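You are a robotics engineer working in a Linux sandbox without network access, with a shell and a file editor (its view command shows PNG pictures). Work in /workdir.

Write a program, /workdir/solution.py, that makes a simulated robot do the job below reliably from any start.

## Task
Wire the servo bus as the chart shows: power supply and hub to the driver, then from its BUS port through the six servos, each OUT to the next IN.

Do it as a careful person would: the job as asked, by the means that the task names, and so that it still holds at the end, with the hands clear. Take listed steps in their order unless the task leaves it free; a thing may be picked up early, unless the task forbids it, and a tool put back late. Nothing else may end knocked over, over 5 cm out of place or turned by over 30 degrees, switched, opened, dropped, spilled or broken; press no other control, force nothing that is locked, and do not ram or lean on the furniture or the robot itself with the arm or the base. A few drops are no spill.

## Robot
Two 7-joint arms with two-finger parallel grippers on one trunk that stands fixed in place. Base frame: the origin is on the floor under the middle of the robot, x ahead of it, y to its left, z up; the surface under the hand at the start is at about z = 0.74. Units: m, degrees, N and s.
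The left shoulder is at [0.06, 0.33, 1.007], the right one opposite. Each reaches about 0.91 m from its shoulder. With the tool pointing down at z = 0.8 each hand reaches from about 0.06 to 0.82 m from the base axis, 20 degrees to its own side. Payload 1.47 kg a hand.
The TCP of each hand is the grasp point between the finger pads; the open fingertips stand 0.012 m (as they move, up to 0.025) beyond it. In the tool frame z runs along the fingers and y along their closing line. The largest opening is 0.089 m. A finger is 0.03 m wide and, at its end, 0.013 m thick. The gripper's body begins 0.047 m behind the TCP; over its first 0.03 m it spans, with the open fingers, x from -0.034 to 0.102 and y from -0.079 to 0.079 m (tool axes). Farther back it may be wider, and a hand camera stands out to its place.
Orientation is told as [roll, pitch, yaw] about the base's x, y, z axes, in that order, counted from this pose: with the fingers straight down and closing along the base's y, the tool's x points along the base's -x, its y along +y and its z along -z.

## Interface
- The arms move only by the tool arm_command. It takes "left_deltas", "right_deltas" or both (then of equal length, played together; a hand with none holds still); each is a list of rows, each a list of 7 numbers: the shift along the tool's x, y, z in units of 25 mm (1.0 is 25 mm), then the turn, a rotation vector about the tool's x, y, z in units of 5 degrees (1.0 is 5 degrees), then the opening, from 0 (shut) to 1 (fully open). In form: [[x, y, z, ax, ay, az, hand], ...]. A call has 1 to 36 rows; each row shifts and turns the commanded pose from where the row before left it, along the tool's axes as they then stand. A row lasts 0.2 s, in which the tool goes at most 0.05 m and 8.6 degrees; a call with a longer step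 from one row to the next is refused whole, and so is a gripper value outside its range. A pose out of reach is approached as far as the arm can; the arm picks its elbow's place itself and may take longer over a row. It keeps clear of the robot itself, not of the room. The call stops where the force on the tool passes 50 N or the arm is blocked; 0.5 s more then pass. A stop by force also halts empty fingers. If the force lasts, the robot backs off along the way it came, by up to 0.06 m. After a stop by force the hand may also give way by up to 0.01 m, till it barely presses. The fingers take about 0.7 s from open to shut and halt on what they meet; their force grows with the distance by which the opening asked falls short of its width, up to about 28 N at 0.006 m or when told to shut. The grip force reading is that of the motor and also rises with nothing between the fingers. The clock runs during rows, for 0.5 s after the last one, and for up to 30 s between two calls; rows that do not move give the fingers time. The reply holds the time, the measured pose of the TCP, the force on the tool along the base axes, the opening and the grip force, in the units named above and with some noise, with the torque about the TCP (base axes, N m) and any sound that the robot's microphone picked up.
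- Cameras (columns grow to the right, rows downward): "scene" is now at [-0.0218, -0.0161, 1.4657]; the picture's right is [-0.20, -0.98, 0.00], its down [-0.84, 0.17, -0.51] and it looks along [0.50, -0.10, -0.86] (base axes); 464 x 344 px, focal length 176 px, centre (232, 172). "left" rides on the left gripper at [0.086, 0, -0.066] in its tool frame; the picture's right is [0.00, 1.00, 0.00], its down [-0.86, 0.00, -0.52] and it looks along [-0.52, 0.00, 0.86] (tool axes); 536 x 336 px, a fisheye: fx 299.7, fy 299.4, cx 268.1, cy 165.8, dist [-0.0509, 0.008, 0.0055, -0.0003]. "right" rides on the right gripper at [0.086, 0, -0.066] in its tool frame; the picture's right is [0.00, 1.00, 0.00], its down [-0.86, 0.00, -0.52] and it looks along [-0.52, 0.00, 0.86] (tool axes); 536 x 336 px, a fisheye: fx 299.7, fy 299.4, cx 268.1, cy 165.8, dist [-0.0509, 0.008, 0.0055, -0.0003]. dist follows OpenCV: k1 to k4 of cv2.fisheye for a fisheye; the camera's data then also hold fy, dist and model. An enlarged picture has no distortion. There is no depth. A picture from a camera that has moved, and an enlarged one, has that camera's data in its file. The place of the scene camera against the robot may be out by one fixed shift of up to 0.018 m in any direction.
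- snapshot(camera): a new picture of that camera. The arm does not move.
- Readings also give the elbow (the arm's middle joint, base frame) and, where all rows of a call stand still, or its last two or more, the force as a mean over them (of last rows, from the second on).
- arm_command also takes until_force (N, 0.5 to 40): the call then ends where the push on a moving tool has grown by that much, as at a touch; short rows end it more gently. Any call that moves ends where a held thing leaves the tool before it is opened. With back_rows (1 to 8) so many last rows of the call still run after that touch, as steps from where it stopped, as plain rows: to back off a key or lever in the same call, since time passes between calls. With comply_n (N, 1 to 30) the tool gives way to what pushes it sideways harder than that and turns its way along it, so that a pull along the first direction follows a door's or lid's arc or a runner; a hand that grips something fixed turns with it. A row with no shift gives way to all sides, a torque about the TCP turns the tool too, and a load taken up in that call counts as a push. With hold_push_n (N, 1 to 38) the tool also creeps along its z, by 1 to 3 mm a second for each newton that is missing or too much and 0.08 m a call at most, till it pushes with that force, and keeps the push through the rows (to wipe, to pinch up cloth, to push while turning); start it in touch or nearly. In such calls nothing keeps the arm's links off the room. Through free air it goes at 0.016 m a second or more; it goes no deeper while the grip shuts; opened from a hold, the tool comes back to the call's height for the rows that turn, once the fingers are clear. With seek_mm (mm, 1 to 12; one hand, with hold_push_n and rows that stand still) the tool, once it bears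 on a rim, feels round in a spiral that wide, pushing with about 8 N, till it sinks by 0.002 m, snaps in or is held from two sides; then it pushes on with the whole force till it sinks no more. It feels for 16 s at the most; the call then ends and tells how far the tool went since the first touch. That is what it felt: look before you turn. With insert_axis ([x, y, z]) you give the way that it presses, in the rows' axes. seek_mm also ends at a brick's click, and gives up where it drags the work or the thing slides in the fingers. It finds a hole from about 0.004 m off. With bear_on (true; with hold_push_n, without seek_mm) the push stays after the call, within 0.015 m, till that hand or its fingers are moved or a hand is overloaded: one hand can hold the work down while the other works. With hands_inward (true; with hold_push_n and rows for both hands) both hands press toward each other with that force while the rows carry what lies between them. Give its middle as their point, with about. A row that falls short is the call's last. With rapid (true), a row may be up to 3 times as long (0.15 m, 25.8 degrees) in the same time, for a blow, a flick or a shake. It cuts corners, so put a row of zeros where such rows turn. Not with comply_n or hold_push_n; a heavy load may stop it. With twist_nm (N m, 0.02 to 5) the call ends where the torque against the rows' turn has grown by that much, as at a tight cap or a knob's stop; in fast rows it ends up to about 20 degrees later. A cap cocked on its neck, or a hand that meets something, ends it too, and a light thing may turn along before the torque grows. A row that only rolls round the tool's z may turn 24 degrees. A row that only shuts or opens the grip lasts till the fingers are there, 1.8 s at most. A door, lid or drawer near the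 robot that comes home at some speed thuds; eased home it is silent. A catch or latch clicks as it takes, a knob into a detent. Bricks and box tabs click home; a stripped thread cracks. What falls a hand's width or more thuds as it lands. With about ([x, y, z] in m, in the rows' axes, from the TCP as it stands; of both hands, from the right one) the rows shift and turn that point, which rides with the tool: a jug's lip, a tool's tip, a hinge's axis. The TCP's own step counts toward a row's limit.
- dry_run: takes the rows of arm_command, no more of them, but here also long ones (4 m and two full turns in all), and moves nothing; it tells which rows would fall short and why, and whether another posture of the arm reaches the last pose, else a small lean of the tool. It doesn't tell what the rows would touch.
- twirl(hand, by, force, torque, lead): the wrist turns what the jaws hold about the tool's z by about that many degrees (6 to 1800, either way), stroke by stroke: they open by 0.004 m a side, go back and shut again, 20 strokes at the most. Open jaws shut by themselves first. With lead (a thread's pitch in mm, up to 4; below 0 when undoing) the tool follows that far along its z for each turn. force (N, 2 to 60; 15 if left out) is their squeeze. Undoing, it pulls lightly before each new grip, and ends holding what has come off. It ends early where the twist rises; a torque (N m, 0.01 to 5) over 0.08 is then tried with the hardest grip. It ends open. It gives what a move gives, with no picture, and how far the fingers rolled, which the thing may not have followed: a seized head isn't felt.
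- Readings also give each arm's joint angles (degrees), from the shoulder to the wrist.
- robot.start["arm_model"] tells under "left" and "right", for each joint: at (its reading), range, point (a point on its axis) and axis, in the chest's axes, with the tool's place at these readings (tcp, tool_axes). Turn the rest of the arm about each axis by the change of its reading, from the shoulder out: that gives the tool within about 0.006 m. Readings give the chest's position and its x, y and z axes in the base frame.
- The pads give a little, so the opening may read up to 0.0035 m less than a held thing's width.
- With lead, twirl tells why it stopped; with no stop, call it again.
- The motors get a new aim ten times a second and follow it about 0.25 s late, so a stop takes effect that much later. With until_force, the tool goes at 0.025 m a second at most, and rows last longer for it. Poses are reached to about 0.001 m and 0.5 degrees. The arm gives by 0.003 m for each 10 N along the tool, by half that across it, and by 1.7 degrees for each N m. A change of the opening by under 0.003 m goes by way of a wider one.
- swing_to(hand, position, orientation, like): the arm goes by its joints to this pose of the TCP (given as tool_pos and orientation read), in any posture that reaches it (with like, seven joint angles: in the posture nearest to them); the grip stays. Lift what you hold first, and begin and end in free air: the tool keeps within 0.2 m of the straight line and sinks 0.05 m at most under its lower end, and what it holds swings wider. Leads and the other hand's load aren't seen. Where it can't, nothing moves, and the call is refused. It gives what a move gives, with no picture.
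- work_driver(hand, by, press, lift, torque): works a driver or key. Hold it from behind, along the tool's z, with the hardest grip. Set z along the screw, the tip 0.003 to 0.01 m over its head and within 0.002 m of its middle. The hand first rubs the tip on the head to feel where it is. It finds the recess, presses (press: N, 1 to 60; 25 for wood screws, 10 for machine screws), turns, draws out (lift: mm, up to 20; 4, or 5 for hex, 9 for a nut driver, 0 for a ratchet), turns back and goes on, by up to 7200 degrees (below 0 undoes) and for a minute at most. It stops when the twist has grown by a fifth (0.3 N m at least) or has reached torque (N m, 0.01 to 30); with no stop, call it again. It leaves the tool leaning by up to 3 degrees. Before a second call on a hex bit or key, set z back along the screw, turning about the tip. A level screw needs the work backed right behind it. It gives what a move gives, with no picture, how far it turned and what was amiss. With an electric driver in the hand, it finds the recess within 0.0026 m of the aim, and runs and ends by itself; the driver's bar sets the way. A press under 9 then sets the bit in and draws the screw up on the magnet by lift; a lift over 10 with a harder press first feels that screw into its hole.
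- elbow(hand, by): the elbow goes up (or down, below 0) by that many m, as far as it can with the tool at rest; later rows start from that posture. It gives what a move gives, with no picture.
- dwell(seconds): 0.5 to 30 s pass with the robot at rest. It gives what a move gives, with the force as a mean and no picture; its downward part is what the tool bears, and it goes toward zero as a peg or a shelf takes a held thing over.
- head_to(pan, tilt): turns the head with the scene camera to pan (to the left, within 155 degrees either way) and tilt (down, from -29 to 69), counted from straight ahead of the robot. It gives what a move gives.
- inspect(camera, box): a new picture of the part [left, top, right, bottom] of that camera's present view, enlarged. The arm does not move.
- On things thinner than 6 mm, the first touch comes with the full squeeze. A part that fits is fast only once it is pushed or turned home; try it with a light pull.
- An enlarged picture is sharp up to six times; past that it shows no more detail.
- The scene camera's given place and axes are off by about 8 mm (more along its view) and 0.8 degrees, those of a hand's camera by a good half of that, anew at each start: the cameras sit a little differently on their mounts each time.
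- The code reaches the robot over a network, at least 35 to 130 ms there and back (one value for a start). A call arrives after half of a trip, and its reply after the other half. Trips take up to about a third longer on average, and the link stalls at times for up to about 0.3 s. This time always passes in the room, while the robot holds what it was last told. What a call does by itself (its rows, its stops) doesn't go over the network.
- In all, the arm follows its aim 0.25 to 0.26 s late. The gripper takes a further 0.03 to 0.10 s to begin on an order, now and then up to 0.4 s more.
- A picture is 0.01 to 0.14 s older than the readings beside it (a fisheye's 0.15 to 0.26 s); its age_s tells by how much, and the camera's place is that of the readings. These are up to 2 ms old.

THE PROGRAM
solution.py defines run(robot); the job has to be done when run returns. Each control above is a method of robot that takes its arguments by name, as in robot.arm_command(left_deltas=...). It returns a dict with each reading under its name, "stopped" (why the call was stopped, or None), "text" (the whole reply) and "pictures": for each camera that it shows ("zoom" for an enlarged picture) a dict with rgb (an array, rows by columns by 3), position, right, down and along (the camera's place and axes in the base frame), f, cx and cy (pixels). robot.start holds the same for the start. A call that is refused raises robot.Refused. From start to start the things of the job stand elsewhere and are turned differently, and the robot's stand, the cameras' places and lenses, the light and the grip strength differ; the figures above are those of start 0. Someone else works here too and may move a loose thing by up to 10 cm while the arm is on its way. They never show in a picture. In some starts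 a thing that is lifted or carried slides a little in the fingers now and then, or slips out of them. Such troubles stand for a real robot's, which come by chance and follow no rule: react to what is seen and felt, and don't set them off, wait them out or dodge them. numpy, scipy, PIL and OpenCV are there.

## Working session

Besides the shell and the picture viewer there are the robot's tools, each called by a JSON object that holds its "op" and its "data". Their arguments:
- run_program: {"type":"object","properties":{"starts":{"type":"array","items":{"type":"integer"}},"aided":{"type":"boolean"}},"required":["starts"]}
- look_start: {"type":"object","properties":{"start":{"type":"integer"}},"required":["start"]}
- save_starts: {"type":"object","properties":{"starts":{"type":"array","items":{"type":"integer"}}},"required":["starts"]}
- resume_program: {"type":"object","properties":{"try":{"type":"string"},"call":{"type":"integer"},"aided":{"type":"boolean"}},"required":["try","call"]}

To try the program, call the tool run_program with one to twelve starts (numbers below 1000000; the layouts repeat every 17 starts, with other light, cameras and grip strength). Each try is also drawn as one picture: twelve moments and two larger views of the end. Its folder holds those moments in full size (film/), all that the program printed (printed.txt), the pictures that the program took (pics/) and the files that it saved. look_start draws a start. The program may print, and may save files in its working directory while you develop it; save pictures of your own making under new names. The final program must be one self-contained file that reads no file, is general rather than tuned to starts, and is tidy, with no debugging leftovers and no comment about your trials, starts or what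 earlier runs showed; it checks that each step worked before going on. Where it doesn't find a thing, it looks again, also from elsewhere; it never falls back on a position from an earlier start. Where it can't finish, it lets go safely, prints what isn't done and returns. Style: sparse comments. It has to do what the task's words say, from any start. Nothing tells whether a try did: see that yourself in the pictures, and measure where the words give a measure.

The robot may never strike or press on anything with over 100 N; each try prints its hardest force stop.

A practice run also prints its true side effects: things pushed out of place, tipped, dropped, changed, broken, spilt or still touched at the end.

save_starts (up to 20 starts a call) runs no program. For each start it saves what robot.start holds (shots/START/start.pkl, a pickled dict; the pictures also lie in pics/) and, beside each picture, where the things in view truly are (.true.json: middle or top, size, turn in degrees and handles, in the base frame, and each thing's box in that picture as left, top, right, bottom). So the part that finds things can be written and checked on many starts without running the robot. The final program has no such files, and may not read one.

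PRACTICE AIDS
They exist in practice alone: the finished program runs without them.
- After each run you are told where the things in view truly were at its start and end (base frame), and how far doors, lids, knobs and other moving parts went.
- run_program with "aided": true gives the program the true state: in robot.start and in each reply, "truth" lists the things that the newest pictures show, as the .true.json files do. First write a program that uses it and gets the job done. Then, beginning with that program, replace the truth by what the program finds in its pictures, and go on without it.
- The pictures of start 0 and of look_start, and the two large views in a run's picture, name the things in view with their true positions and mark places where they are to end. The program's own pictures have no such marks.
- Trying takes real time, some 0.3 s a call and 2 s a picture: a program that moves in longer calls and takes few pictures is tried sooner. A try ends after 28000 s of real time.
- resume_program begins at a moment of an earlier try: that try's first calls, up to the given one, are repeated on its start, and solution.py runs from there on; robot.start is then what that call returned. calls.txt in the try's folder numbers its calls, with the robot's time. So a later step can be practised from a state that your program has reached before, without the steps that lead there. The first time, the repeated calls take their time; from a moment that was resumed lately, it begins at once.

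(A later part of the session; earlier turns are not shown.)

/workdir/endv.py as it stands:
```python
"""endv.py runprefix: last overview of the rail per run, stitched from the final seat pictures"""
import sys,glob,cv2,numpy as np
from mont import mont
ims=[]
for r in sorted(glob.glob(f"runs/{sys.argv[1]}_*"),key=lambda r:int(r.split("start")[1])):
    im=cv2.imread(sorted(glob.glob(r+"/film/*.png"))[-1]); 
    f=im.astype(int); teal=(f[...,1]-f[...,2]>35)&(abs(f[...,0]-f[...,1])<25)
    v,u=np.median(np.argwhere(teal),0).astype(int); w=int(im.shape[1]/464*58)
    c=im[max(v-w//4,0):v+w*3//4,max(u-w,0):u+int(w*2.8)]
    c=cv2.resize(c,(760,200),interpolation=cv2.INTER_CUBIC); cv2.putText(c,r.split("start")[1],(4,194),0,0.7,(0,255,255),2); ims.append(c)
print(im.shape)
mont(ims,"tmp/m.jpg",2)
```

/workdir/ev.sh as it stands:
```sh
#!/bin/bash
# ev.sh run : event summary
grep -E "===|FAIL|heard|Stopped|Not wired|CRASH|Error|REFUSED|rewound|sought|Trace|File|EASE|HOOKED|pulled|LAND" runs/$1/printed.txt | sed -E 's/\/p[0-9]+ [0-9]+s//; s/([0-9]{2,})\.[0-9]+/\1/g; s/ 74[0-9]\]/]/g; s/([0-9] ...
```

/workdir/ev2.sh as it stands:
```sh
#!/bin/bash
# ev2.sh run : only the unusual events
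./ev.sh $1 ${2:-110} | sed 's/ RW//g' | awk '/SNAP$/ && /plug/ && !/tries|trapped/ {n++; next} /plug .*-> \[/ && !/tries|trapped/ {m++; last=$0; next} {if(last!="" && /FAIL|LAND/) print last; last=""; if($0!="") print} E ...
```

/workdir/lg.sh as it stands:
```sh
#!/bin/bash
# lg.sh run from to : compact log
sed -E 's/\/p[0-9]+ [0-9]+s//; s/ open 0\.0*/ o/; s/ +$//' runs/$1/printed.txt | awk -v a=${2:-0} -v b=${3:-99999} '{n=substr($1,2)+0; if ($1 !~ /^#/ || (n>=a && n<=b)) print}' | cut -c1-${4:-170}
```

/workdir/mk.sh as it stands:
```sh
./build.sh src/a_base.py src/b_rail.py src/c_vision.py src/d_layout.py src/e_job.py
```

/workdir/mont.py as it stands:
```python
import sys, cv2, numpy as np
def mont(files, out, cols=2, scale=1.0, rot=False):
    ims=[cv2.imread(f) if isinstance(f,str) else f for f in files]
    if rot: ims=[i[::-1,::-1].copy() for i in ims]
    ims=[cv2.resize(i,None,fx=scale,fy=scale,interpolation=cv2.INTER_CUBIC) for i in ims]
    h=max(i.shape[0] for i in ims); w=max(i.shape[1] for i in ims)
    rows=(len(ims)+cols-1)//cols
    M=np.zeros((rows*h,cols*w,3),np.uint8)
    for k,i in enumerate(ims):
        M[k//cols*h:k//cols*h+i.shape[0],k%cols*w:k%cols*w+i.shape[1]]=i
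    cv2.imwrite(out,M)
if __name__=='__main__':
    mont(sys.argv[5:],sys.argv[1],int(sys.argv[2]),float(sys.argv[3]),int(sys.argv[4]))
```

View /workdir/tmp/m.jpg

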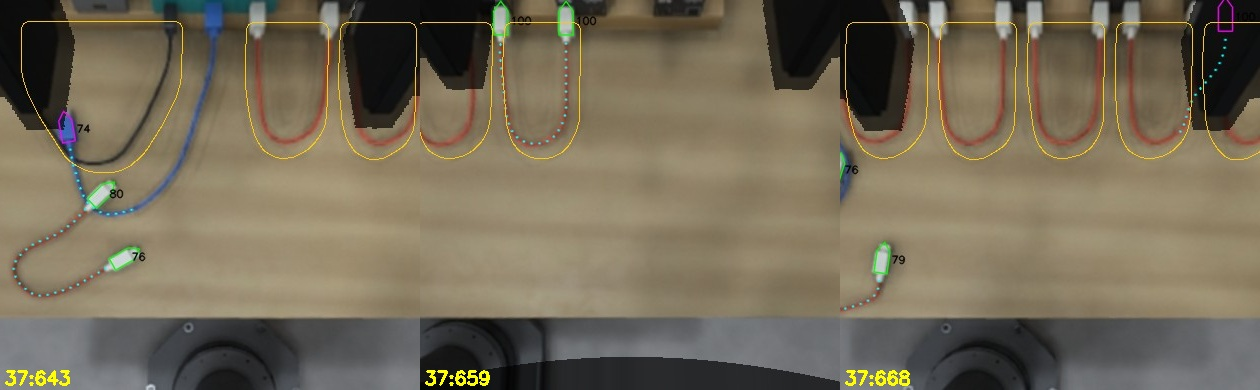

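```bash
cd /workdir && ./ev.sh 019_start36 120 | awk '{n=substr($1,2)+0; if(n>=475) print}'; ls runs/019_start36/*board* | sed 's/.*d0//; s/_.*//' | tr '\n' ' '; ./lg.sh 019_start36 616 722 130 | grep -v pair | head -70
```

```text
#475 heard: pop RW
#482 plug [334 -397] 14 -> servo 4 OUT SNAP
#523 plug [389 -436] -92 -> servo 5 IN SNAP
#543 plug [506 -58] 0 -> servo 1 OUT trapped True
#544 tow [506 -58] 0 at [470 -58] 0 by [-67 -3]
#553 plug [443 -50] 18 -> servo 1 OUT SNAP
#570 plug [411 -4.2] -4 -> [355 -24] trapped True
#571 tow [411 -4.2] -4 at [363 -1.3] -7.3 by [-56 16]
#589 plug [288 -112] -56 -> [319 -385]
#603 plug [318 -384] -6 -> [319 -473]
#616 plug [256 -316] 66 -> servo 5 OUT RW RW RW RW RW RW RW RW RW RW RW RW RW RW RW RW RW RW RW RW RW RW RW RW RW RW RW RW RW RW RW RW
#713 tow [256 -316] 66 at [240 -461] -24 by [75 -37]
#722 plug [259 -351] 94 -> servo 5 OUT RW SNAP RW
#744 plug [399 -524] -72 -> servo 6 IN SNAP
052 067 082 096 112 127 145 162 175 193 212 228 243 260 278 288 307 317 338 352 366 387 397 417 435 452 469 482 523 540 543 553 570 580 583 586 589 603 616 722 744 761 #616 === plug [256.7 -316.6 746.1] 66 -> servo 5 OUT trapped False tries 0
#617 right at [0.3607 -0.3999 1.1] [-0.1 0.2 -10.1] off [0.7 0.1 0.3] F [-0.58 0.17 0.28] o89
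#618 rewound right -1 [-78 -49 38.5 122.7 28.4 98.1 124]
#619 dry right hand would fall short: row 7, 8 (row 7: the arm would meet the robot's body; short by 0.012 m and 0.0 degrees; anot
#620 right at [0.3598 -0.4 1.1] [-0.1 -0.1 10] off [-0.2 0 0.1] F [0.46 0.26 -0.16] o89
#621 rewound right 1 [38.2 -42 -32.8 123.5 -21.3 93.5 -158.7]
#622 dry right hand would fall short: row 8, 9, 10, 11, 12 (row 8: joint 2, 7 at its end (1 is at the shoulder); short by 0.028 m 
#623 right at [0.3594 -0.3998 1.1] [-0.1 0 -10.1] off [-0.6 0.2 0.2] F [0.19 -0.12 -0.03] o89
#624 rewound right -1 [-78.6 -49.3 38.8 122.6 28.6 98.2 123.4]
#625 dry right hand would fall short: row 7, 8 (row 7: the arm would meet the robot's body; short by 0.012 m and 0.0 degrees; anot
#626 right at [0.3594 -0.4001 1.1] [0 0.4 9.8] off [-0.6 -0.1 0] F [-0.01 0.04 -0.06] o89
#627 rewound right 1 [37.5 -41.8 -32.5 123.5 -20.9 93.3 -159]
#628 dry right hand would fall short: row 8, 9, 10, 11, 12, 13 (row 8: joint 2, 7 at its end (1 is at the shoulder); short by 0.02
#629 right at [0.36 -0.3997 1.1] [-0.1 0 -9.9] off [0 0.3 0] F [-0.07 -0.11 -0.01] o89
#630 rewound right -1 [-78.8 -49.5 38.9 122.6 28.7 98.4 123.5]
#631 dry right hand would fall short: row 7, 8 (row 7: the arm would meet the robot's body; short by 0.012 m and 0.0 degrees; anot
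#632 right at [0.3597 -0.4 1.1] [-0.1 0 10] off [-0.3 0 -0.3] F [-0.14 0.15 0.22] o89
#633 rewound right 1 [37.3 -41.7 -32.4 123.5 -20.8 93.2 -159.2]
#634 dry right hand would fall short: row 8, 9, 10, 11, 12 (row 8: joint 2, 7 at its end (1 is at the shoulder); short by 0.028 m 
#635 right at [0.3597 -0.4001 1.1] [0.1 0.1 -10.2] off [-0.3 -0.1 0.1] F [0.07 0.35 -0.05] o89
#636 rewound right -1 [-78.6 -49.2 38.6 122.6 28.7 98.4 123.6]
#637 dry right hand would fall short: row 7, 8 (row 7: the arm would meet the robot's body; short by 0.012 m and 0.0 degrees; anot
#638 right at [0.3597 -0.4003 1.1] [0.1 -0.1 10] off [-0.3 -0.3 -0.2] F [0.01 0.41 0.02] o89
#639 rewound right 1 [37.8 -41.8 -32.7 123.5 -21 93.3 -159]
#640 dry right hand would fall short: row 8, 9, 10, 11, 12 (row 8: joint 2, 7 at its end (1 is at the shoulder); short by 0.028 m 
#641 right at [0.36 -0.3998 1.1] [-0.3 0.1 -10.1] off [0 0.2 0] F [-0.2 0.02 -0.26] o89
#642 rewound right -1 [-78.3 -49 38.6 122.7 28.6 98.2 123.4]
#643 dry right hand would fall short: row 7, 8, 9 (row 7: the arm would meet the robot's body; short by 0.008 m and 0.0 degrees; a
#644 right at [0.3599 -0.3998 1.101] [-0.3 0 9.8] off [-0.1 0.2 0.8] F [-0.2 -0.41 -0.18] o89
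#645 rewound right 1 [38.2 -42.4 -32.7 123.7 -21.4 93.3 -158.7]
#646 dry right hand would fall short: row 7, 8, 9, 10, 11, 12, 13, 14, 15, 16 (row 7: joint 2, 7 at its end (1 is at the shoulder)
#647 right at [0.3601 -0.3997 1.1] [-0.3 0.3 -10] off [0.1 0.3 -0.1] F [0.01 -0.01 0.18] o89
#648 rewound right -1 [-79 -49.3 39 122.4 28.5 98.5 123.4]
#649 dry right hand would fall short: row 6, 7, 8, 9 (row 6: the arm would meet the robot's body; short by 0.023 m and 4.0 degrees
#650 right at [0.3598 -0.4002 1.1] [0.1 -0.4 9.7] off [-0.2 -0.2 0.3] F [-0.02 0.14 0.04] o89
#651 rewound right 1 [38.2 -42.1 -32.9 123.5 -21.2 93.4 -158.8]
#652 dry right hand would fall short: row 7, 8, 9, 10, 11, 12, 13, 14, 15, 16 (row 7: joint 2, 7 at its end (1 is at the shoulder)
#653 right at [0.3601 -0.4001 1.1] [-0.3 0.1 -10.1] off [0.1 -0.1 0] F [-0.23 -0.28 0.31] o89
#654 rewound right -1 [-78.8 -49.2 39 122.5 28.6 98.3 123.7]
#655 dry right hand would fall short: row 7, 8, 9 (row 7: the arm would meet the robot's body; short by 0.011 m and 0.0 degrees; a
#656 right at [0.3594 -0.3993 1.101] [0.3 -0.1 10] off [-0.6 0.7 0.7] F [0.53 -0.28 0.23] o89
#657 rewound right 1 [38 -42.3 -32.6 123.7 -21.3 93.3 -158.5]
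#658 dry right hand would fall short: row 7, 8, 9, 10, 11, 12, 13, 14, 15, 16, 17 (row 7: joint 2, 7 at its end (1 is at the shoul
#659 right at [0.3605 -0.4 1.1] [0.1 0.3 -9.7] off [0.5 0 -0.2] F [0.01 0.05 -0.15] o89
#660 rewound right -1 [-78.3 -49.1 38.6 122.6 28.4 98.1 123.9]
#661 dry right hand would fall short: row 6, 7, 8, 9 (row 6: the arm would meet the robot's body; short by 0.024 m and 5.0 degrees
#662 right at [0.3602 -0.4001 1.1] [0.2 0.1 10] off [0.2 -0.1 -0.1] F [-0.2 0.15 -0.22] o89
#663 rewound right 1 [37.7 -41.9 -32.5 123.6 -21.1 93.2 -158.9]
#664 dry right hand would fall short: row 7, 8, 9, 10, 11, 12, 13, 14, 15, 16, 17 (row 7: joint 2, 7 at its end (1 is at the shoul
#665 right at [0.3602 -0.3998 1.1] [0 -0.1 -10.1] off [0.2 0.2 -0.3] F [-0.02 0.07 -0.41] o89
#666 rewound right -1 [-78.3 -49 38.8 122.5 28.3 98.3 123.9]
#667 dry right hand would fall short: row 7, 8, 9 (row 7: the arm would meet the robot's body; short by 0.013 m and 0.0 degrees; a
#668 right at [0.3605 -0.4007 1.1] [0.2 -0.4 10.2] off [0.5 -0.7 0] F [0.19 0.17 -0.34] o89
#669 rewound right 1 [37.9 -42 -32.6 123.6 -21.2 93.2 -158.9]
#670 dry right hand would fall short: row 7, 8, 9, 10, 11, 12, 13, 14, 15, 16, 17 (row 7: joint 2, 7 at its end (1 is at the shoul
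#671 right at [0.3602 -0.4 1.101] [0 -0.1 -10.1] off [0.2 0 0.6] F [0.06 0.02 -0.27] o89
#672 rewound right -1 [-78.3 -49.1 38.7 122.6 28.4 98.2 123.7]
#673 dry right hand would fall short: row 6, 7, 8, 9 (row 6: the arm would meet the robot's body; short by 0.024 m and 4.0 degrees
#674 right at [0.3602 -0.3999 1.1] [-0.1 0 10.2] off [0.2 0.1 -0.1] F [0.02 -0.04 0.07] o89
#675 rewound right 1 [38.1 -42 -32.7 123.5 -21.3 93.4 -158.6]
#676 dry right hand would fall short: row 7, 8, 9, 10, 11, 12, 13, 14, 15, 16, 17 (row 7: joint 2, 7 at its end (1 is at the shoul
#677 right at [0.3595 -0.4004 1.1] [0 -0.1 -10.1] off [-0.5 -0.4 -0.2] F [-0.19 -0.19 0.17] o89
#678 rewound right -1 [-78.8 -49.4 38.9 122.5 28.6 98.4 123.3]
#679 dry right hand would fall short: row 7, 8 (row 7: the arm would meet the robot's body; short by 0.016 m and 0.0 degrees; anot
#680 right at [0.3598 -0.4002 1.1] [0.3 -0.1 9.7] off [-0.2 -0.2 0] F [-0.21 -0.22 -0.05] o89
#681 rewound right 1 [37.5 -41.7 -32.5 123.5 -20.8 93.3 -159.1]
#682 dry right hand would fall short: row 7, 8, 9, 10, 11, 12, 13, 14, 15, 16, 17 (row 7: joint 2, 7 at its end (1 is at the shoul
#683 right at [0.3599 -0.4008 1.1] [-0.3 0.1 -10.1] off [-0.1 -0.8 0] F [0.02 0.05 -0.28] o89
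#684 rewound right -1 [-78.6 -49.1 38.8 122.5 28.6 98.3 123.7]
#685 dry right hand would fall short: row 6, 7, 8, 9 (row 6: the arm would meet the robot's body; short by 0.024 m and 4.0 degrees
```

```bash
cd /workdir && ./mk.sh; rm -rf tmp/src_020; cp -r src tmp/src_020
```

```text
(no output)
```

{"op": "run_program", "data": {"starts": [47,48,49,50,52,53,54,55,56,57,58,60]}}

```text
start 47: the program ran to its end; ended at 1230 s after 600 calls; force stops 0; side effects: none; picture: runs/020_start47/film.png
truly, at the start (base frame, m): power lead middle [0.392, 0.359, 0.743]; power plug middle [0.482, 0.372, 0.746], turned -97.0 degrees; power plug middle [0.476, 0.324, 0.746], turned -97.0 degrees; usb lead middle [0.38, 0.238, 0.743]; usb plug middle [0.471, 0.231, 0.746], turned -110.0 degrees; usb plug middle [0.455, 0.186, 0.746], turned -109.0 degrees; servo lead middle [0.464, 0.088, 0.745]; servo plug middle [0.523, 0.128, 0.746], turned -72.0 degrees; servo plug middle [0.538, 0.082, 0.746], turned -72.0 degrees; servo lead middle [0.391, 0.074, 0.743]; servo plug middle [0.458, 0.103, 0.746], turned -86.0 degrees; servo plug middle [0.461, 0.055, 0.746], turned -86.0 degrees; servo lead middle [0.429, -0.065, 0.743]; servo plug middle [0.501, -0.078, 0.746], turned -120.0 degrees; servo plug middle [0.477, -0.12, 0.746], turned -120.0 degrees; servo lead middle [0.448, -0.17, 0.743]
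truly, at the end (base frame, m): power lead middle [0.484, 0.247, 0.758]; power plug middle [0.564, 0.32, 0.774], turned -90.0 degrees; power plug middle [0.564, 0.175, 0.774], turned -90.0 degrees; usb lead middle [0.479, 0.189, 0.76]; usb plug middle [0.564, 0.24, 0.774], turned -90.0 degrees; usb plug middle [0.564, 0.135, 0.774], turned -90.0 degrees; servo lead middle [0.495, -0.376, 0.768]; servo plug middle [0.562, -0.351, 0.774], turned -90.0 degrees; servo plug middle [0.562, -0.411, 0.774], turned -90.0 degrees; servo lead middle [0.495, 0.065, 0.766]; servo plug middle [0.562, 0.095, 0.774], turned -90.0 degrees; servo plug middle [0.562, 0.029, 0.775], turned -90.0 degrees; servo lead middle [0.494, -0.029, 0.767]; servo plug middle [0.562, 0.001, 0.774], turned -89.0 degrees; servo plug middle [0.562, -0.059, 0.774], turned -90.0 degrees; servo lead middle [0.494, -0.117, 0.767]

start 48: the program ran to its end; ended at 1233 s after 596 calls; force stops 0; side effects: none; picture: runs/020_start48/film.png
truly, at the start (base frame, m): power lead middle [0.538, 0.251, 0.743]; power plug middle [0.627, 0.267, 0.746], turned -95.0 degrees; power plug middle [0.623, 0.22, 0.746], turned -95.0 degrees; usb lead middle [0.573, 0.111, 0.743]; usb plug middle [0.638, 0.174, 0.746], turned -61.0 degrees; usb plug middle [0.662, 0.132, 0.746], turned -61.0 degrees; servo lead middle [0.564, 0.042, 0.743]; servo plug middle [0.628, 0.072, 0.746], turned -82.0 degrees; servo plug middle [0.635, 0.039, 0.746], turned -74.0 degrees; servo lead middle [0.605, -0.03, 0.743]; servo plug middle [0.677, -0.026, 0.746], turned -106.0 degrees; servo plug middle [0.664, -0.072, 0.746], turned -106.0 degrees; servo lead middle [0.52, -0.113, 0.743]; servo plug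 middle [0.592, -0.124, 0.746], turned -118.0 degrees; servo plug middle [0.569, -0.166, 0.746], turned -118.0 degrees; servo lead middle [0.621, -0.276, 0.743]
truly, at the end (base frame, m): power lead middle [0.634, 0.197, 0.757]; power plug middle [0.714, 0.27, 0.774], turned -90.0 degrees; power plug middle [0.714, 0.125, 0.774], turned -90.0 degrees; usb lead middle [0.63, 0.142, 0.758]; usb plug middle [0.714, 0.189, 0.774], turned -90.0 degrees; usb plug middle [0.714, 0.084, 0.774], turned -90.0 degrees; servo lead middle [0.645, -0.079, 0.763]; servo plug middle [0.712, -0.05, 0.774], turned -90.0 degrees; servo plug middle [0.712, -0.109, 0.773], turned -90.0 degrees; servo lead middle [0.644, 0.012, 0.767]; servo plug middle [0.712, 0.044, 0.774], turned -90.0 degrees; servo plug middle [0.712, -0.021, 0.774], turned -91.0 degrees; servo lead middle [0.644, -0.167, 0.767]; servo plug middle [0.712, -0.137, 0.774], turned -90.0 degrees; servo plug middle [0.712, -0.197, 0.774], turned -90.0 degrees; servo lead middle [0.646, -0.258, 0.761]

start 49: the program ran to its end; ended at 946 s after 474 calls; force stops 0; side effects: none; picture: runs/020_start49/film.png
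truly, at the start (base frame, m): power lead middle [0.339, 0.235, 0.743]; power plug middle [0.429, 0.251, 0.746], turned -95.0 degrees; power plug middle [0.425, 0.203, 0.746], turned -95.0 degrees; usb lead middle [0.465, 0.19, 0.743]; usb plug middle [0.556, 0.19, 0.746], turned -105.0 degrees; usb plug middle [0.544, 0.144, 0.746], turned -105.0 degrees; servo lead middle [0.452, 0.101, 0.743]; servo plug middle [0.523, 0.087, 0.746], turned -120.0 degrees; servo plug middle [0.499, 0.045, 0.746], turned -120.0 degrees; servo lead middle [0.484, -0.129, 0.743]; servo plug middle [0.533, -0.076, 0.746], turned -61.0 degrees; servo plug middle [0.556, -0.118, 0.746], turned -61.0 degrees; servo lead middle [0.341, -0.119, 0.743]; servo plug middle [0.411, -0.1, 0.746], turned -94.0 degrees; servo plug middle [0.408, -0.148, 0.746], turned -94.0 degrees; servo lead middle [0.419, -0.196, 0.743]
truly, at the end (base frame, m): power lead middle [0.484, 0.197, 0.757]; power plug middle [0.564, 0.27, 0.774], turned -90.0 degrees; power plug middle [0.564, 0.125, 0.774], turned -90.0 degrees; usb lead middle [0.482, 0.148, 0.758]; usb plug middle [0.564, 0.19, 0.774], turned -90.0 degrees; usb plug middle [0.563, 0.085, 0.774], turned -90.0 degrees; servo lead middle [0.494, 0.012, 0.769]; servo plug middle [0.562, 0.045, 0.774], turned -90.0 degrees; servo plug middle [0.562, -0.021, 0.774], turned -90.0 degrees; servo lead middle [0.494, -0.079, 0.768]; servo plug middle [0.562, -0.049, 0.774], turned -90.0 degrees; servo plug middle [0.562, -0.109, 0.774], turned -90.0 degrees; servo lead middle [0.494, -0.343, 0.769]; servo plug middle [0.562, -0.313, 0.774], turned -90.0 degrees; servo plug middle [0.562, -0.373, 0.774], turned -91.0 degrees; servo lead middle [0.494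, -0.167, 0.769]

start 50: the program ran to its end; ended at 980 s after 496 calls; force stops 0; side effects: none; picture: runs/020_start50/film.png
truly, at the start (base frame, m): power lead middle [0.529, 0.306, 0.743]; power plug middle [0.612, 0.343, 0.746], turned -81.0 degrees; power plug middle [0.619, 0.295, 0.746], turned -81.0 degrees; usb lead middle [0.609, 0.257, 0.742]; usb plug middle [0.703, 0.256, 0.746], turned -114.0 degrees; usb plug middle [0.684, 0.213, 0.746], turned -114.0 degrees; servo lead middle [0.633, 0.154, 0.743]; servo plug middle [0.706, 0.147, 0.746], turned -114.0 degrees; servo plug middle [0.686, 0.103, 0.746], turned -114.0 degrees; servo lead middle [0.622, -0.017, 0.743]; servo plug middle [0.67, 0.035, 0.746], turned -59.0 degrees; servo plug middle [0.695, -0.006, 0.746], turned -59.0 degrees; servo lead middle [0.525, -0.048, 0.743]; servo plug middle [0.598, -0.053, 0.746], turned -113.0 degrees; servo plug middle [0.579, -0.097, 0.746], turned -113.0 degrees; servo lead middle [0.608, -0.143, 0.743]
truly, at the end (base frame, m): power lead middle [0.634, 0.247, 0.757]; power plug middle [0.714, 0.32, 0.774], turned -90.0 degrees; power plug middle [0.714, 0.175, 0.774], turned -90.0 degrees; usb lead middle [0.63, 0.18, 0.759]; usb plug middle [0.714, 0.24, 0.774], turned -90.0 degrees; usb plug middle [0.713, 0.135, 0.774], turned -90.0 degrees; servo lead middle [0.644, -0.381, 0.767]; servo plug middle [0.712, -0.351, 0.774], turned -90.0 degrees; servo plug middle [0.712, -0.411, 0.774], turned -90.0 degrees; servo lead middle [0.645, 0.065, 0.768]; servo plug middle [0.713, 0.095, 0.774], turned -90.0 degrees; servo plug middle [0.712, 0.029, 0.774], turned -90.0 degrees; servo lead middle [0.644, -0.029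, 0.769]; servo plug middle [0.712, 0.0, 0.774], turned -90.0 degrees; servo plug middle [0.712, -0.059, 0.774], turned -90.0 degrees; servo lead middle [0.644, -0.117, 0.768]

start 52: the program ran to its end; ended at 1009 s after 517 calls; force stops 0; side effects: none; picture: runs/020_start52/film.png
truly, at the start (base frame, m): power lead middle [0.488, 0.15, 0.743]; power plug middle [0.579, 0.159, 0.746], turned -99.0 degrees; power plug middle [0.571, 0.112, 0.746], turned -99.0 degrees; usb lead middle [0.562, 0.144, 0.743]; usb plug middle [0.646, 0.163, 0.746], turned -83.0 degrees; usb plug middle [0.652, 0.116, 0.746], turned -83.0 degrees; servo lead middle [0.618, 0.016, 0.743]; servo plug middle [0.681, 0.053, 0.746], turned -78.0 degrees; servo plug middle [0.691, 0.006, 0.746], turned -78.0 degrees; servo lead middle [0.623, -0.115, 0.743]; servo plug middle [0.677, -0.067, 0.746], turned -69.0 degrees; servo plug middle [0.696, -0.111, 0.746], turned -67.0 degrees; servo lead middle [0.552, -0.078, 0.743]; servo plug middle [0.62, -0.052, 0.746], turned -88.0 degrees; servo plug middle [0.622, -0.1, 0.746], turned -88.0 degrees; servo lead middle [0.592, -0.258, 0.743]
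truly, at the end (base frame, m): power lead middle [0.634, 0.198, 0.757]; power plug middle [0.714, 0.27, 0.774], turned -90.0 degrees; power plug middle [0.714, 0.125, 0.774], turned -92.0 degrees; usb lead middle [0.632, 0.149, 0.758]; usb plug middle [0.714, 0.189, 0.774], turned -90.0 degrees; usb plug middle [0.714, 0.085, 0.774], turned -90.0 degrees; servo lead middle [0.644, 0.012, 0.769]; servo plug middle [0.712, 0.044, 0.774], turned -90.0 degrees; servo plug middle [0.712, -0.021, 0.775], turned -90.0 degrees; servo lead middle [0.644, -0.079, 0.768]; servo plug middle [0.712, -0.049, 0.774], turned -90.0 degrees; servo plug middle [0.712, -0.109, 0.774], turned -90.0 degrees; servo lead middle [0.644, -0.253, 0.767]; servo plug middle [0.712, -0.225, 0.774], turned -90.0 degrees; servo plug middle [0.712, -0.285, 0.774], turned -91.0 degrees; servo lead middle [0.644, -0.167, 0.769]

start 53: the program ran to its end; ended at 1159 s after 564 calls; force stops 0; side effects: none; picture: runs/020_start53/film.png
truly, at the start (base frame, m): power lead middle [0.308, 0.293, 0.743]; power plug middle [0.397, 0.313, 0.746], turned -93.0 degrees; power plug middle [0.395, 0.265, 0.746], turned -93.0 degrees; usb lead middle [0.33, 0.114, 0.743]; usb plug middle [0.389, 0.183, 0.746], turned -56.0 degrees; usb plug middle [0.416, 0.144, 0.746], turned -56.0 degrees; servo lead middle [0.422, 0.148, 0.743]; servo plug middle [0.487, 0.18, 0.746], turned -83.0 degrees; servo plug middle [0.494, 0.133, 0.746], turned -82.0 degrees; servo lead middle [0.352, -0.012, 0.743]; servo plug middle [0.422, 0.005, 0.746], turned -96.0 degrees; servo plug middle [0.417, -0.043, 0.746], turned -96.0 degrees; servo lead middle [0.382, -0.177, 0.743]; servo plug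 middle [0.432, -0.124, 0.746], turned -63.0 degrees; servo plug middle [0.454, -0.167, 0.746], turned -63.0 degrees; servo lead middle [0.31, -0.237, 0.743]
truly, at the end (base frame, m): power lead middle [0.434, 0.197, 0.759]; power plug middle [0.514, 0.27, 0.775], turned -90.0 degrees; power plug middle [0.514, 0.125, 0.774], turned -90.0 degrees; usb lead middle [0.429, 0.138, 0.759]; usb plug middle [0.514, 0.19, 0.774], turned -90.0 degrees; usb plug middle [0.514, 0.085, 0.774], turned -90.0 degrees; servo lead middle [0.445, 0.013, 0.767]; servo plug middle [0.513, 0.045, 0.774], turned -90.0 degrees; servo plug middle [0.512, -0.021, 0.774], turned -90.0 degrees; servo lead middle [0.444, -0.167, 0.768]; servo plug middle [0.512, -0.137, 0.774], turned -90.0 degrees; servo plug middle [0.512, -0.197, 0.774], turned -90.0 degrees; servo lead middle [0.444, -0.081, 0.765]; servo plug middle [0.512, -0.049, 0.774], turned -89.0 degrees; servo plug middle [0.511, -0.109, 0.773], turned -90.0 degrees; servo lead middle [0.445, -0.425, 0.773]

start 54: the program ran to its end; ended at 1160 s after 594 calls; force stops 0; side effects: none; picture: runs/020_start54/film.png
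truly, at the start (base frame, m): power lead middle [0.381, 0.249, 0.743]; power plug middle [0.467, 0.277, 0.746], turned -87.0 degrees; power plug middle [0.469, 0.229, 0.746], turned -87.0 degrees; usb lead middle [0.418, 0.124, 0.743]; usb plug middle [0.505, 0.152, 0.746], turned -88.0 degrees; usb plug middle [0.506, 0.104, 0.746], turned -87.0 degrees; servo lead middle [0.383, 0.083, 0.744]; servo plug middle [0.451, 0.112, 0.746], turned -87.0 degrees; servo plug middle [0.453, 0.062, 0.746], turned -85.0 degrees; servo lead middle [0.469, 0.029, 0.743]; servo plug middle [0.534, 0.06, 0.746], turned -83.0 degrees; servo plug middle [0.54, 0.013, 0.746], turned -83.0 degrees; servo lead middle [0.457, -0.16, 0.743]; servo plug middle [0.516, -0.117, 0.746], turned -73.0 degrees; servo plug middle [0.53, -0.163, 0.746], turned -73.0 degrees; servo lead middle [0.407, -0.289, 0.743]
truly, at the end (base frame, m): power lead middle [0.484, 0.147, 0.758]; power plug middle [0.564, 0.22, 0.774], turned -89.0 degrees; power plug middle [0.564, 0.075, 0.774], turned -90.0 degrees; usb lead middle [0.479, 0.089, 0.758]; usb plug middle [0.564, 0.14, 0.774], turned -90.0 degrees; usb plug middle [0.563, 0.035, 0.774], turned -91.0 degrees; servo lead middle [0.494, -0.481, 0.768]; servo plug middle [0.562, -0.451, 0.774], turned -90.0 degrees; servo plug middle [0.562, -0.511, 0.774], turned -90.0 degrees; servo lead middle [0.494, -0.038, 0.768]; servo plug middle [0.562, -0.005, 0.774], turned -90.0 degrees; servo plug middle [0.562, -0.071, 0.774], turned -90.0 degrees; servo lead middle [0.494, -0.129, 0.767]; servo plug middle [0.562, -0.099, 0.774], turned -90.0 degrees; servo plug middle [0.562, -0.159, 0.774], turned -90.0 degrees; servo lead middle [0.494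, -0.217, 0.768]

start 55: the program ran to its end; ended at 996 s after 487 calls; force stops 0; side effects: none; picture: runs/020_start55/film.png
truly, at the start (base frame, m): power lead middle [0.602, 0.381, 0.743]; power plug middle [0.671, 0.439, 0.746], turned -65.0 degrees; power plug middle [0.692, 0.396, 0.746], turned -65.0 degrees; usb lead middle [0.514, 0.296, 0.743]; usb plug middle [0.596, 0.337, 0.746], turned -79.0 degrees; usb plug middle [0.605, 0.29, 0.746], turned -79.0 degrees; servo lead middle [0.621, 0.275, 0.743]; servo plug middle [0.681, 0.322, 0.746], turned -98.0 degrees; servo plug middle [0.675, 0.274, 0.746], turned -98.0 degrees; servo lead middle [0.568, 0.119, 0.743]; servo plug middle [0.637, 0.142, 0.746], turned -91.0 degrees; servo plug middle [0.636, 0.093, 0.746], turned -91.0 degrees; servo lead middle [0.566, 0.049, 0.743]; servo plug middle [0.638, 0.058, 0.746], turned -102.0 degrees; servo plug middle [0.628, 0.011, 0.746], turned -102.0 degrees; servo lead middle [0.585, -0.058, 0.743]
truly, at the end (base frame, m): power lead middle [0.634, 0.348, 0.759]; power plug middle [0.714, 0.42, 0.774], turned -90.0 degrees; power plug middle [0.714, 0.275, 0.774], turned -90.0 degrees; usb lead middle [0.629, 0.287, 0.76]; usb plug middle [0.714, 0.339, 0.774], turned -90.0 degrees; usb plug middle [0.714, 0.235, 0.774], turned -90.0 degrees; servo lead middle [0.652, -0.299, 0.759]; servo plug middle [0.712, -0.251, 0.774], turned -90.0 degrees; servo plug middle [0.712, -0.311, 0.774], turned -90.0 degrees; servo lead middle [0.644, 0.162, 0.768]; servo plug middle [0.712, 0.194, 0.774], turned -90.0 degrees; servo plug middle [0.713, 0.129, 0.774], turned -91.0 degrees; servo lead middle [0.644, 0.071, 0.767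]; servo plug middle [0.713, 0.101, 0.774], turned -90.0 degrees; servo plug middle [0.713, 0.041, 0.774], turned -90.0 degrees; servo lead middle [0.644, -0.017, 0.767]

start 56: the program ran to its end; ended at 1155 s after 554 calls; force stops 0; side effects: none; picture: runs/020_start56/film.png
truly, at the start (base frame, m): power lead middle [0.485, 0.279, 0.743]; power plug middle [0.572, 0.302, 0.746], turned -91.0 degrees; power plug middle [0.572, 0.254, 0.746], turned -91.0 degrees; usb lead middle [0.488, 0.186, 0.743]; usb plug middle [0.573, 0.218, 0.746], turned -85.0 degrees; usb plug middle [0.577, 0.17, 0.746], turned -85.0 degrees; servo lead middle [0.496, 0.087, 0.743]; servo plug middle [0.554, 0.13, 0.746], turned -72.0 degrees; servo plug middle [0.569, 0.085, 0.746], turned -72.0 degrees; servo lead middle [0.566, 0.085, 0.743]; servo plug middle [0.63, 0.12, 0.746], turned -80.0 degrees; servo plug middle [0.638, 0.072, 0.746], turned -80.0 degrees; servo lead middle [0.579, -0.148, 0.743]; servo plug middle [0.641, -0.111, 0.746], turned -78.0 degrees; servo plug middle [0.651, -0.158, 0.746], turned -78.0 degrees; servo lead middle [0.436, -0.133, 0.743]
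truly, at the end (base frame, m): power lead middle [0.584, 0.247, 0.757]; power plug middle [0.664, 0.32, 0.774], turned -90.0 degrees; power plug middle [0.664, 0.175, 0.774], turned -90.0 degrees; usb lead middle [0.579, 0.187, 0.76]; usb plug middle [0.663, 0.24, 0.774], turned -91.0 degrees; usb plug middle [0.663, 0.135, 0.775], turned -90.0 degrees; servo lead middle [0.594, -0.381, 0.768]; servo plug middle [0.662, -0.351, 0.774], turned -90.0 degrees; servo plug middle [0.662, -0.411, 0.774], turned -90.0 degrees; servo lead middle [0.595, 0.058, 0.764]; servo plug middle [0.662, 0.095, 0.774], turned -90.0 degrees; servo plug middle [0.662, 0.029, 0.774], turned -90.0 degrees; servo lead middle [0.594, -0.029, 0.768]; servo plug middle [0.662, 0.001, 0.774], turned -90.0 degrees; servo plug middle [0.662, -0.059, 0.775], turned -90.0 degrees; servo lead middle [0.594, -0.117, 0.767]

start 57: the program ran to its end; ended at 930 s after 474 calls; force stops 0; side effects: none; picture: runs/020_start57/film.png
truly, at the start (base frame, m): power lead middle [0.514, 0.336, 0.743]; power plug middle [0.604, 0.325, 0.746], turned -112.0 degrees; power plug middle [0.586, 0.28, 0.746], turned -112.0 degrees; usb lead middle [0.511, 0.149, 0.743]; usb plug middle [0.593, 0.187, 0.746], turned -81.0 degrees; usb plug middle [0.601, 0.14, 0.746], turned -81.0 degrees; servo lead middle [0.576, 0.046, 0.743]; servo plug middle [0.644, 0.074, 0.746], turned -86.0 degrees; servo plug middle [0.647, 0.026, 0.746], turned -86.0 degrees; servo lead middle [0.565, -0.04, 0.743]; servo plug middle [0.637, -0.028, 0.746], turned -100.0 degrees; servo plug middle [0.629, -0.075, 0.746], turned -100.0 degrees; servo lead middle [0.433, -0.139, 0.743]; servo plug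 middle [0.488, -0.091, 0.746], turned -68.0 degrees; servo plug middle [0.506, -0.136, 0.746], turned -68.0 degrees; servo lead middle [0.523, -0.239, 0.743]
truly, at the end (base frame, m): power lead middle [0.584, 0.197, 0.758]; power plug middle [0.663, 0.27, 0.774], turned -89.0 degrees; power plug middle [0.664, 0.125, 0.774], turned -90.0 degrees; usb lead middle [0.579, 0.138, 0.758]; usb plug middle [0.664, 0.19, 0.774], turned -90.0 degrees; usb plug middle [0.663, 0.085, 0.774], turned -90.0 degrees; servo lead middle [0.595, 0.01, 0.768]; servo plug middle [0.662, 0.045, 0.774], turned -90.0 degrees; servo plug middle [0.662, -0.021, 0.774], turned -90.0 degrees; servo lead middle [0.594, -0.078, 0.768]; servo plug middle [0.662, -0.049, 0.774], turned -90.0 degrees; servo plug middle [0.662, -0.109, 0.774], turned -90.0 degrees; servo lead middle [0.594, -0.342, 0.768]; servo plug middle [0.662, -0.313, 0.774], turned -90.0 degrees; servo plug middle [0.662, -0.373, 0.774], turned -90.0 degrees; servo lead middle [0.594, -0.167, 0.768]

start 58: the program ran to its end; ended at 927 s after 461 calls; force stops 0; side effects: none; picture: runs/020_start58/film.png
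truly, at the start (base frame, m): power lead middle [0.449, 0.305, 0.743]; power plug middle [0.524, 0.355, 0.746], turned -71.0 degrees; power plug middle [0.54, 0.31, 0.746], turned -71.0 degrees; usb lead middle [0.348, 0.186, 0.742]; usb plug middle [0.436, 0.168, 0.746], turned -118.0 degrees; usb plug middle [0.417, 0.124, 0.746], turned -117.0 degrees; servo lead middle [0.432, 0.127, 0.743]; servo plug middle [0.496, 0.163, 0.746], turned -79.0 degrees; servo plug middle [0.504, 0.115, 0.746], turned -80.0 degrees; servo lead middle [0.348, -0.036, 0.743]; servo plug middle [0.415, -0.008, 0.746], turned -86.0 degrees; servo plug middle [0.418, -0.056, 0.746], turned -86.0 degrees; servo lead middle [0.455, -0.083, 0.743]; servo plug middle [0.53, -0.068, 0.746], turned -108.0 degrees; servo plug middle [0.515, -0.114, 0.746], turned -108.0 degrees; servo lead middle [0.306, -0.193, 0.743]
truly, at the end (base frame, m): power lead middle [0.484, 0.197, 0.757]; power plug middle [0.564, 0.27, 0.774], turned -90.0 degrees; power plug middle [0.564, 0.125, 0.774], turned -90.0 degrees; usb lead middle [0.479, 0.138, 0.758]; usb plug middle [0.564, 0.19, 0.774], turned -90.0 degrees; usb plug middle [0.564, 0.085, 0.774], turned -90.0 degrees; servo lead middle [0.494, 0.013, 0.768]; servo plug middle [0.562, 0.045, 0.774], turned -90.0 degrees; servo plug middle [0.562, -0.021, 0.774], turned -90.0 degrees; servo lead middle [0.494, -0.167, 0.768]; servo plug middle [0.562, -0.137, 0.774], turned -90.0 degrees; servo plug middle [0.562, -0.197, 0.774], turned -90.0 degrees; servo lead middle [0.496, -0.09, 0.766]; servo plug middle [0.562, -0.049, 0.774], turned -90.0 degrees; servo plug middle [0.562, -0.109, 0.774], turned -90.0 degrees; servo lead middle [0.494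, -0.255, 0.768]

start 60: the program ran to its end; ended at 909 s after 471 calls; force stops 0; side effects: none; picture: runs/020_start60/film.png
truly, at the start (base frame, m): power lead middle [0.392, 0.307, 0.742]; power plug middle [0.464, 0.315, 0.746], turned -73.0 degrees; power plug middle [0.478, 0.269, 0.746], turned -73.0 degrees; usb lead middle [0.3, 0.285, 0.743]; usb plug middle [0.391, 0.288, 0.746], turned -104.0 degrees; usb plug middle [0.38, 0.242, 0.746], turned -104.0 degrees; servo lead middle [0.328, 0.169, 0.743]; servo plug middle [0.4, 0.175, 0.746], turned -104.0 degrees; servo plug middle [0.389, 0.129, 0.746], turned -104.0 degrees; servo lead middle [0.417, 0.099, 0.743]; servo plug middle [0.494, 0.1, 0.746], turned -125.0 degrees; servo plug middle [0.466, 0.061, 0.746], turned -125.0 degrees; servo lead middle [0.413, 0.02, 0.743]; servo plug middle [0.484, 0.005, 0.746], turned -121.0 degrees; servo plug middle [0.459, -0.036, 0.746], turned -121.0 degrees; servo lead middle [0.403, -0.155, 0.743]
truly, at the end (base frame, m): power lead middle [0.44, 0.311, 0.758]; power plug middle [0.514, 0.37, 0.774], turned -90.0 degrees; power plug middle [0.514, 0.225, 0.774], turned -90.0 degrees; usb lead middle [0.43, 0.237, 0.758]; usb plug middle [0.514, 0.29, 0.774], turned -90.0 degrees; usb plug middle [0.514, 0.185, 0.774], turned -90.0 degrees; servo lead middle [0.444, -0.331, 0.77]; servo plug middle [0.512, -0.301, 0.775], turned -90.0 degrees; servo plug middle [0.512, -0.361, 0.775], turned -90.0 degrees; servo lead middle [0.449, 0.095, 0.767]; servo plug middle [0.513, 0.145, 0.774], turned -90.0 degrees; servo plug middle [0.512, 0.079, 0.774], turned -91.0 degrees; servo lead middle [0.444, 0.021, 0.771];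 servo plug middle [0.512, 0.051, 0.775], turned -90.0 degrees; servo plug middle [0.512, -0.009, 0.774], turned -90.0 degrees; servo lead middle [0.446, -0.055, 0.768]
```

```bash
cd /workdir; grep -l -E "Interr|Not wired" runs/020_*/printed.txt; for r in runs/020_*; do echo "== ${r#runs/020_} RW $(grep -c rewound $r/printed.txt) $(grep guess $r/printed.txt | sed 's/.*guess//' | tr '\n' ' ' | cut -c1-60)"; ./ev2.sh ${r#runs/} 90 | grep -E "FAIL|sought|unconf|reseat|HOOK|EASE|pop|thud|stage|REFUSED|LAND" | cut -c1-60 | tr '\n' ';'; echo; done; python3 endv.py 020
```

```text
== start47 RW 14  [601.4 151.2 774.2] -> [570.2 138.1 774.2]  [570.2 138.1 77
#234 LAND 0.0 SNAP;#565 reseat servo 1 IN;#573 sought [6.6 -0.4 -0.1] stopped in row 3 (left hand): it;
== start48 RW 10  [730.4 89.52 774.2] -> [719.4 88.58 774.2] 
#154 stage [555 107] 0;
== start49 RW 9  [564.6 84.94 774.2] -> [567.9 86.27 774.2] 
#351 LAND 0.0 SNAP;
== start50 RW 6  [758.7 153 774.2] -> [717.2 134.4 774.2]  [717.2 134.4 774.
#82 heard: thud;#455 sought [9.9 0.2 -2.4] stopped in row 3 (right hand): it;
== start52 RW 9  [735.2 93.8 774.2] -> [709 81 774.2] 
#178 stage [567 83] 0;
== start53 RW 6  [523.4 93.32 774.2] -> [524.4 87.77 774.2] 

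== start54 RW 5  [554.2 35.23 774.2] -> [565 34.01 774.2] 
#85 LAND -0.0;#163 LAND 0.0;#182 LAND -0.0 SNAP;
== start55 RW 10  [728.9 257.5 774.2] -> [726.3 235.6 774.2] 

== start56 RW 11  [658.2 138.5 774.2] -> [668.6 136.8 774.2] 
#149 LAND 0.0;#290 sought [8.7 0.3 -1.4] stopped in row 3 (right hand): it;#514 reseat driver BUS;#524 sought [7.0 -0.4 -0.0] None;
== start57 RW 3  [690.8 81.5 774.2] -> [670.2 84.7 774.2] 
#383 LAND -0.0 SNAP;
== start58 RW 4  [593.6 92.18 774.2] -> [570.7 82.45 774.2] 

== start60 RW 7  [514.5 183.8 774.2] -> [507 181.1 774.2] 

(400, 640, 3)
```

View /workdir/tmp/m.jpg

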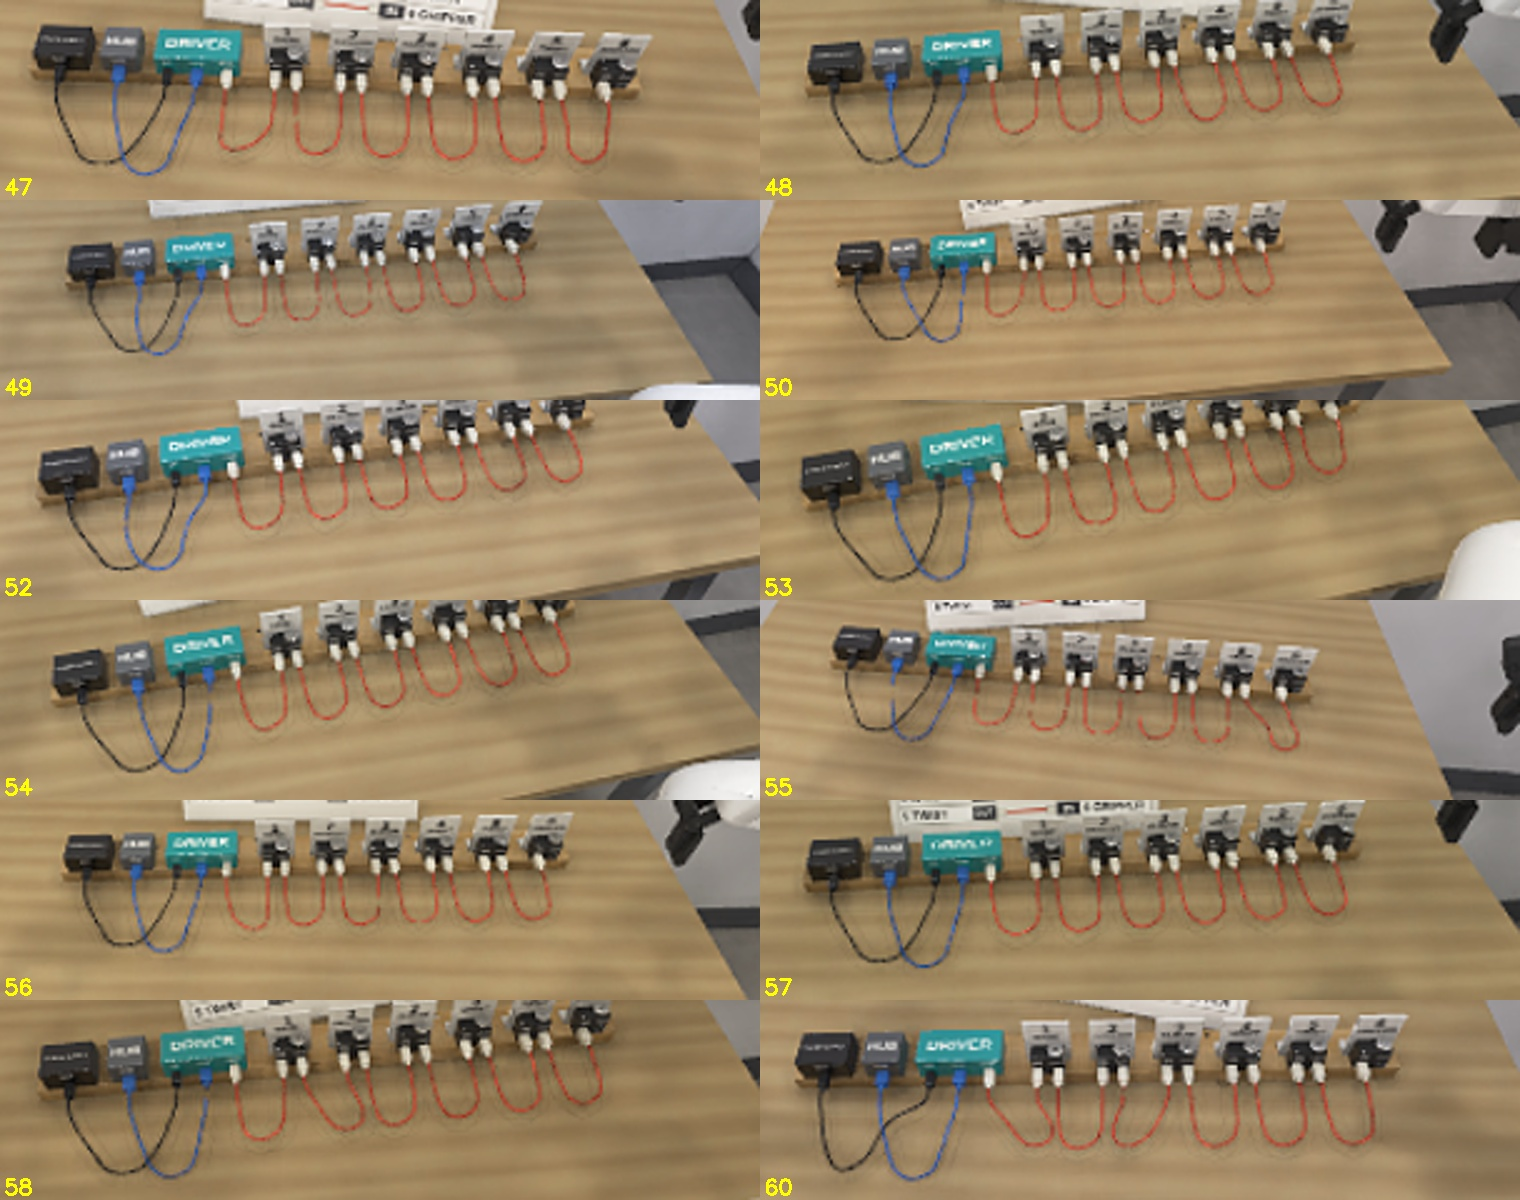

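```bash
cd /workdir && ./lg.sh 020_start50 66 86 135 | grep -v pair; echo; ./lg.sh 020_start47 562 582 135 | grep -E "seat|push|pull|sought|heard"; echo; ./lg.sh 020_start56 510 534 135 | grep -E "seat|push|pull|sought|heard"; ls runs/020_start50/d00[6-9]*
```

```text
#67 left at [0.5735 0.2462 1.005] [0 16.2 0] off [0.5 -0.9 -2.6] F [-0.16 0.15 0.3] o885
#68 === plug [680.9 212 746.6] -24 -> [627.9 145 746.6] trapped False tries 0
#70 left at [0.6748 0.2156 0.842] [0.1 0.3 -23.7] off [0.2 0.7 1.4] F [0.58 -0.12 -0.29] o256
#71 close [683.5 213 746.6] -24 0.9387 fit [0.5489 -0.6454 -0.9531] [-0.3088 3.554 -0.1512] 0.8636 covered 0 beside 24.56
#72 left at [0.6791 0.216 0.8339] [0.1 0.3 -24.2] off [1.4 0.7 1.3] F [0.3 -1.1 -0.7] o228
#73 left at [0.6786 0.2155 0.7702] [0.2 -0.1 -24.3] off [0.9 0.2 -0.2] F [-0.59 0.01 -0.27] o228
#74 left grip 0 -> 16.1 27.7 F [0.03 0.05 0.05]
#75 left at [0.6786 0.2155 0.7865] [0.2 -0.1 -24.3] off [0.6 0.2 0.2] F [-0.34 -0.08 0.03] o161
#76 hold [-6.207 2.108e-14 24.68] -> [-6.721 0.04838 24.84] tilt 1.054 3.427 0.7965 covered 0
#77 left at [0.6202 0.1455 0.7896] [0 -3.6 -0.3] off [0.5 0.3 0.6] F [-0.2 0.4 0.6] o161
#78 left at [0.6194 0.1459 0.7714] [0 -3.5 -0.3] off [-0.3 0.7 0.4] F [0.18 -0.17 -0.06] o161
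#79 left grip 20.1 -> 23.7 7.9 F [0.16 0.33 0.13]
#80 left at [0.6198 0.1445 0.8514] [0 -3.6 0.1] off [0.2 -0.9 0.8] F [-0.11 -0.06 -0.14] o237
#82 heard: thud
#82 left at [0.573 0.2475 1.009] [-0.2 16.1 -0.2] off [0 0.4 1.6] F [-0.57 0.47 0.39] o887
#83 === plug [697.9 252 746.6] 0 -> [555.9 181 746.6] trapped False tries 0
#85 left at [0.6895 0.2512 0.8412] [0 0 -0.2] off [-1.4 -0.8 0.6] F [0.29 0.17 -0.21] o257
#86 close [698.5 253.4 746.6] 0 0.9398 fit [1.234 0.002768 -0.7701] [0.6036 3.264 -0.946] 0.8742 covered 0 beside 13.31


#562 seat driver BUS [0.3773 0.07156 0.05624] yaw -0.2157 tilt -0.293 score 0.9395 rim 0.138
#562 seat driver USB [0.7304 -0.2053 -0.7448] yaw -0.3773 tilt 3.883 score 0.8783 rim 0.1986
#562 seat driver DC [0.7733 0.1919 -0.2029] yaw 0.07479 tilt 1.057 score 0.8048 rim 0.06814
#565 seat servo 1 OUT [0.5217 -0.1216 -0.6982] yaw 0.02784 tilt 3.639 score 0.9458 rim 0.1547
#565 seat servo 1 IN [1.104 -1.824 -0.1366] yaw -7.578 tilt 0.7115 score 0.9249 rim 0.1411
#565 === reseat servo 1 IN
#572 pushed [6.808 -0.4194 0.2531] of 7
#573 sought [6.692 -0.4285 -0.101] stopped in row 3 (left hand): it sank and bears again, or is held from two sides; the commanded pose
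#574 pulled 0.3741 stopped in row 6 (left hand): the force on the tool changed by as much as was asked; the commanded pose now lies on 
#580 seat servo 1 IN [0.2797 -0.1076 -0.7822] yaw 0.3877 tilt 4.078 score 0.9645 rim 0.2042

#511 seat hub USB [-0.7886 0.09807 -0.03175] yaw -0.4312 tilt 0.1654 score 0.8917 rim 0.1628
#514 seat driver DC [1.043 0.2087 -0.764] yaw 1.102 tilt 3.983 score 0.7375 rim 0.06097
#514 seat driver USB [-0.02811 -0.001434 -0.8265] yaw -0.6422 tilt 4.309 score 0.8215 rim 0.08977
#514 seat driver BUS [1.076 1.963 0.1445] yaw 7.951 tilt -0.7526 score 0.9123 rim 0.09438
#514 === reseat driver BUS
#523 pushed [7.026 -0.111 -0.08611] of 7
#524 sought [7.03 -0.4446 -0.07195] None
#525 pulled 0.06711 stopped in row 11 (left hand): the force on the tool changed by as much as was asked; the commanded pose now lies o
#531 seat driver BUS [0.1141 -0.1223 -0.6985] yaw -0.5035 tilt 3.64 score 0.931 rim 0.1888
#534 seat servo 1 IN [0.05774 -0.2128 -0.2831] yaw 0.09456 tilt 1.475 score 0.9052 rim 0.1628
#534 seat servo 1 OUT [-0.09257 -0.1318 -0.2534] yaw -0.1137 tilt 1.32 score 0.9086 rim 0.1339
runs/020_start50/d0068_board.jpg
runs/020_start50/d0071_fit.jpg
runs/020_start50/d0076_fit.jpg
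runs/020_start50/d0083_board.jpg
runs/020_start50/d0086_fit.jpg
runs/020_start50/d0092_fit.jpg
runs/020_start50/d0099_board.jpg
```

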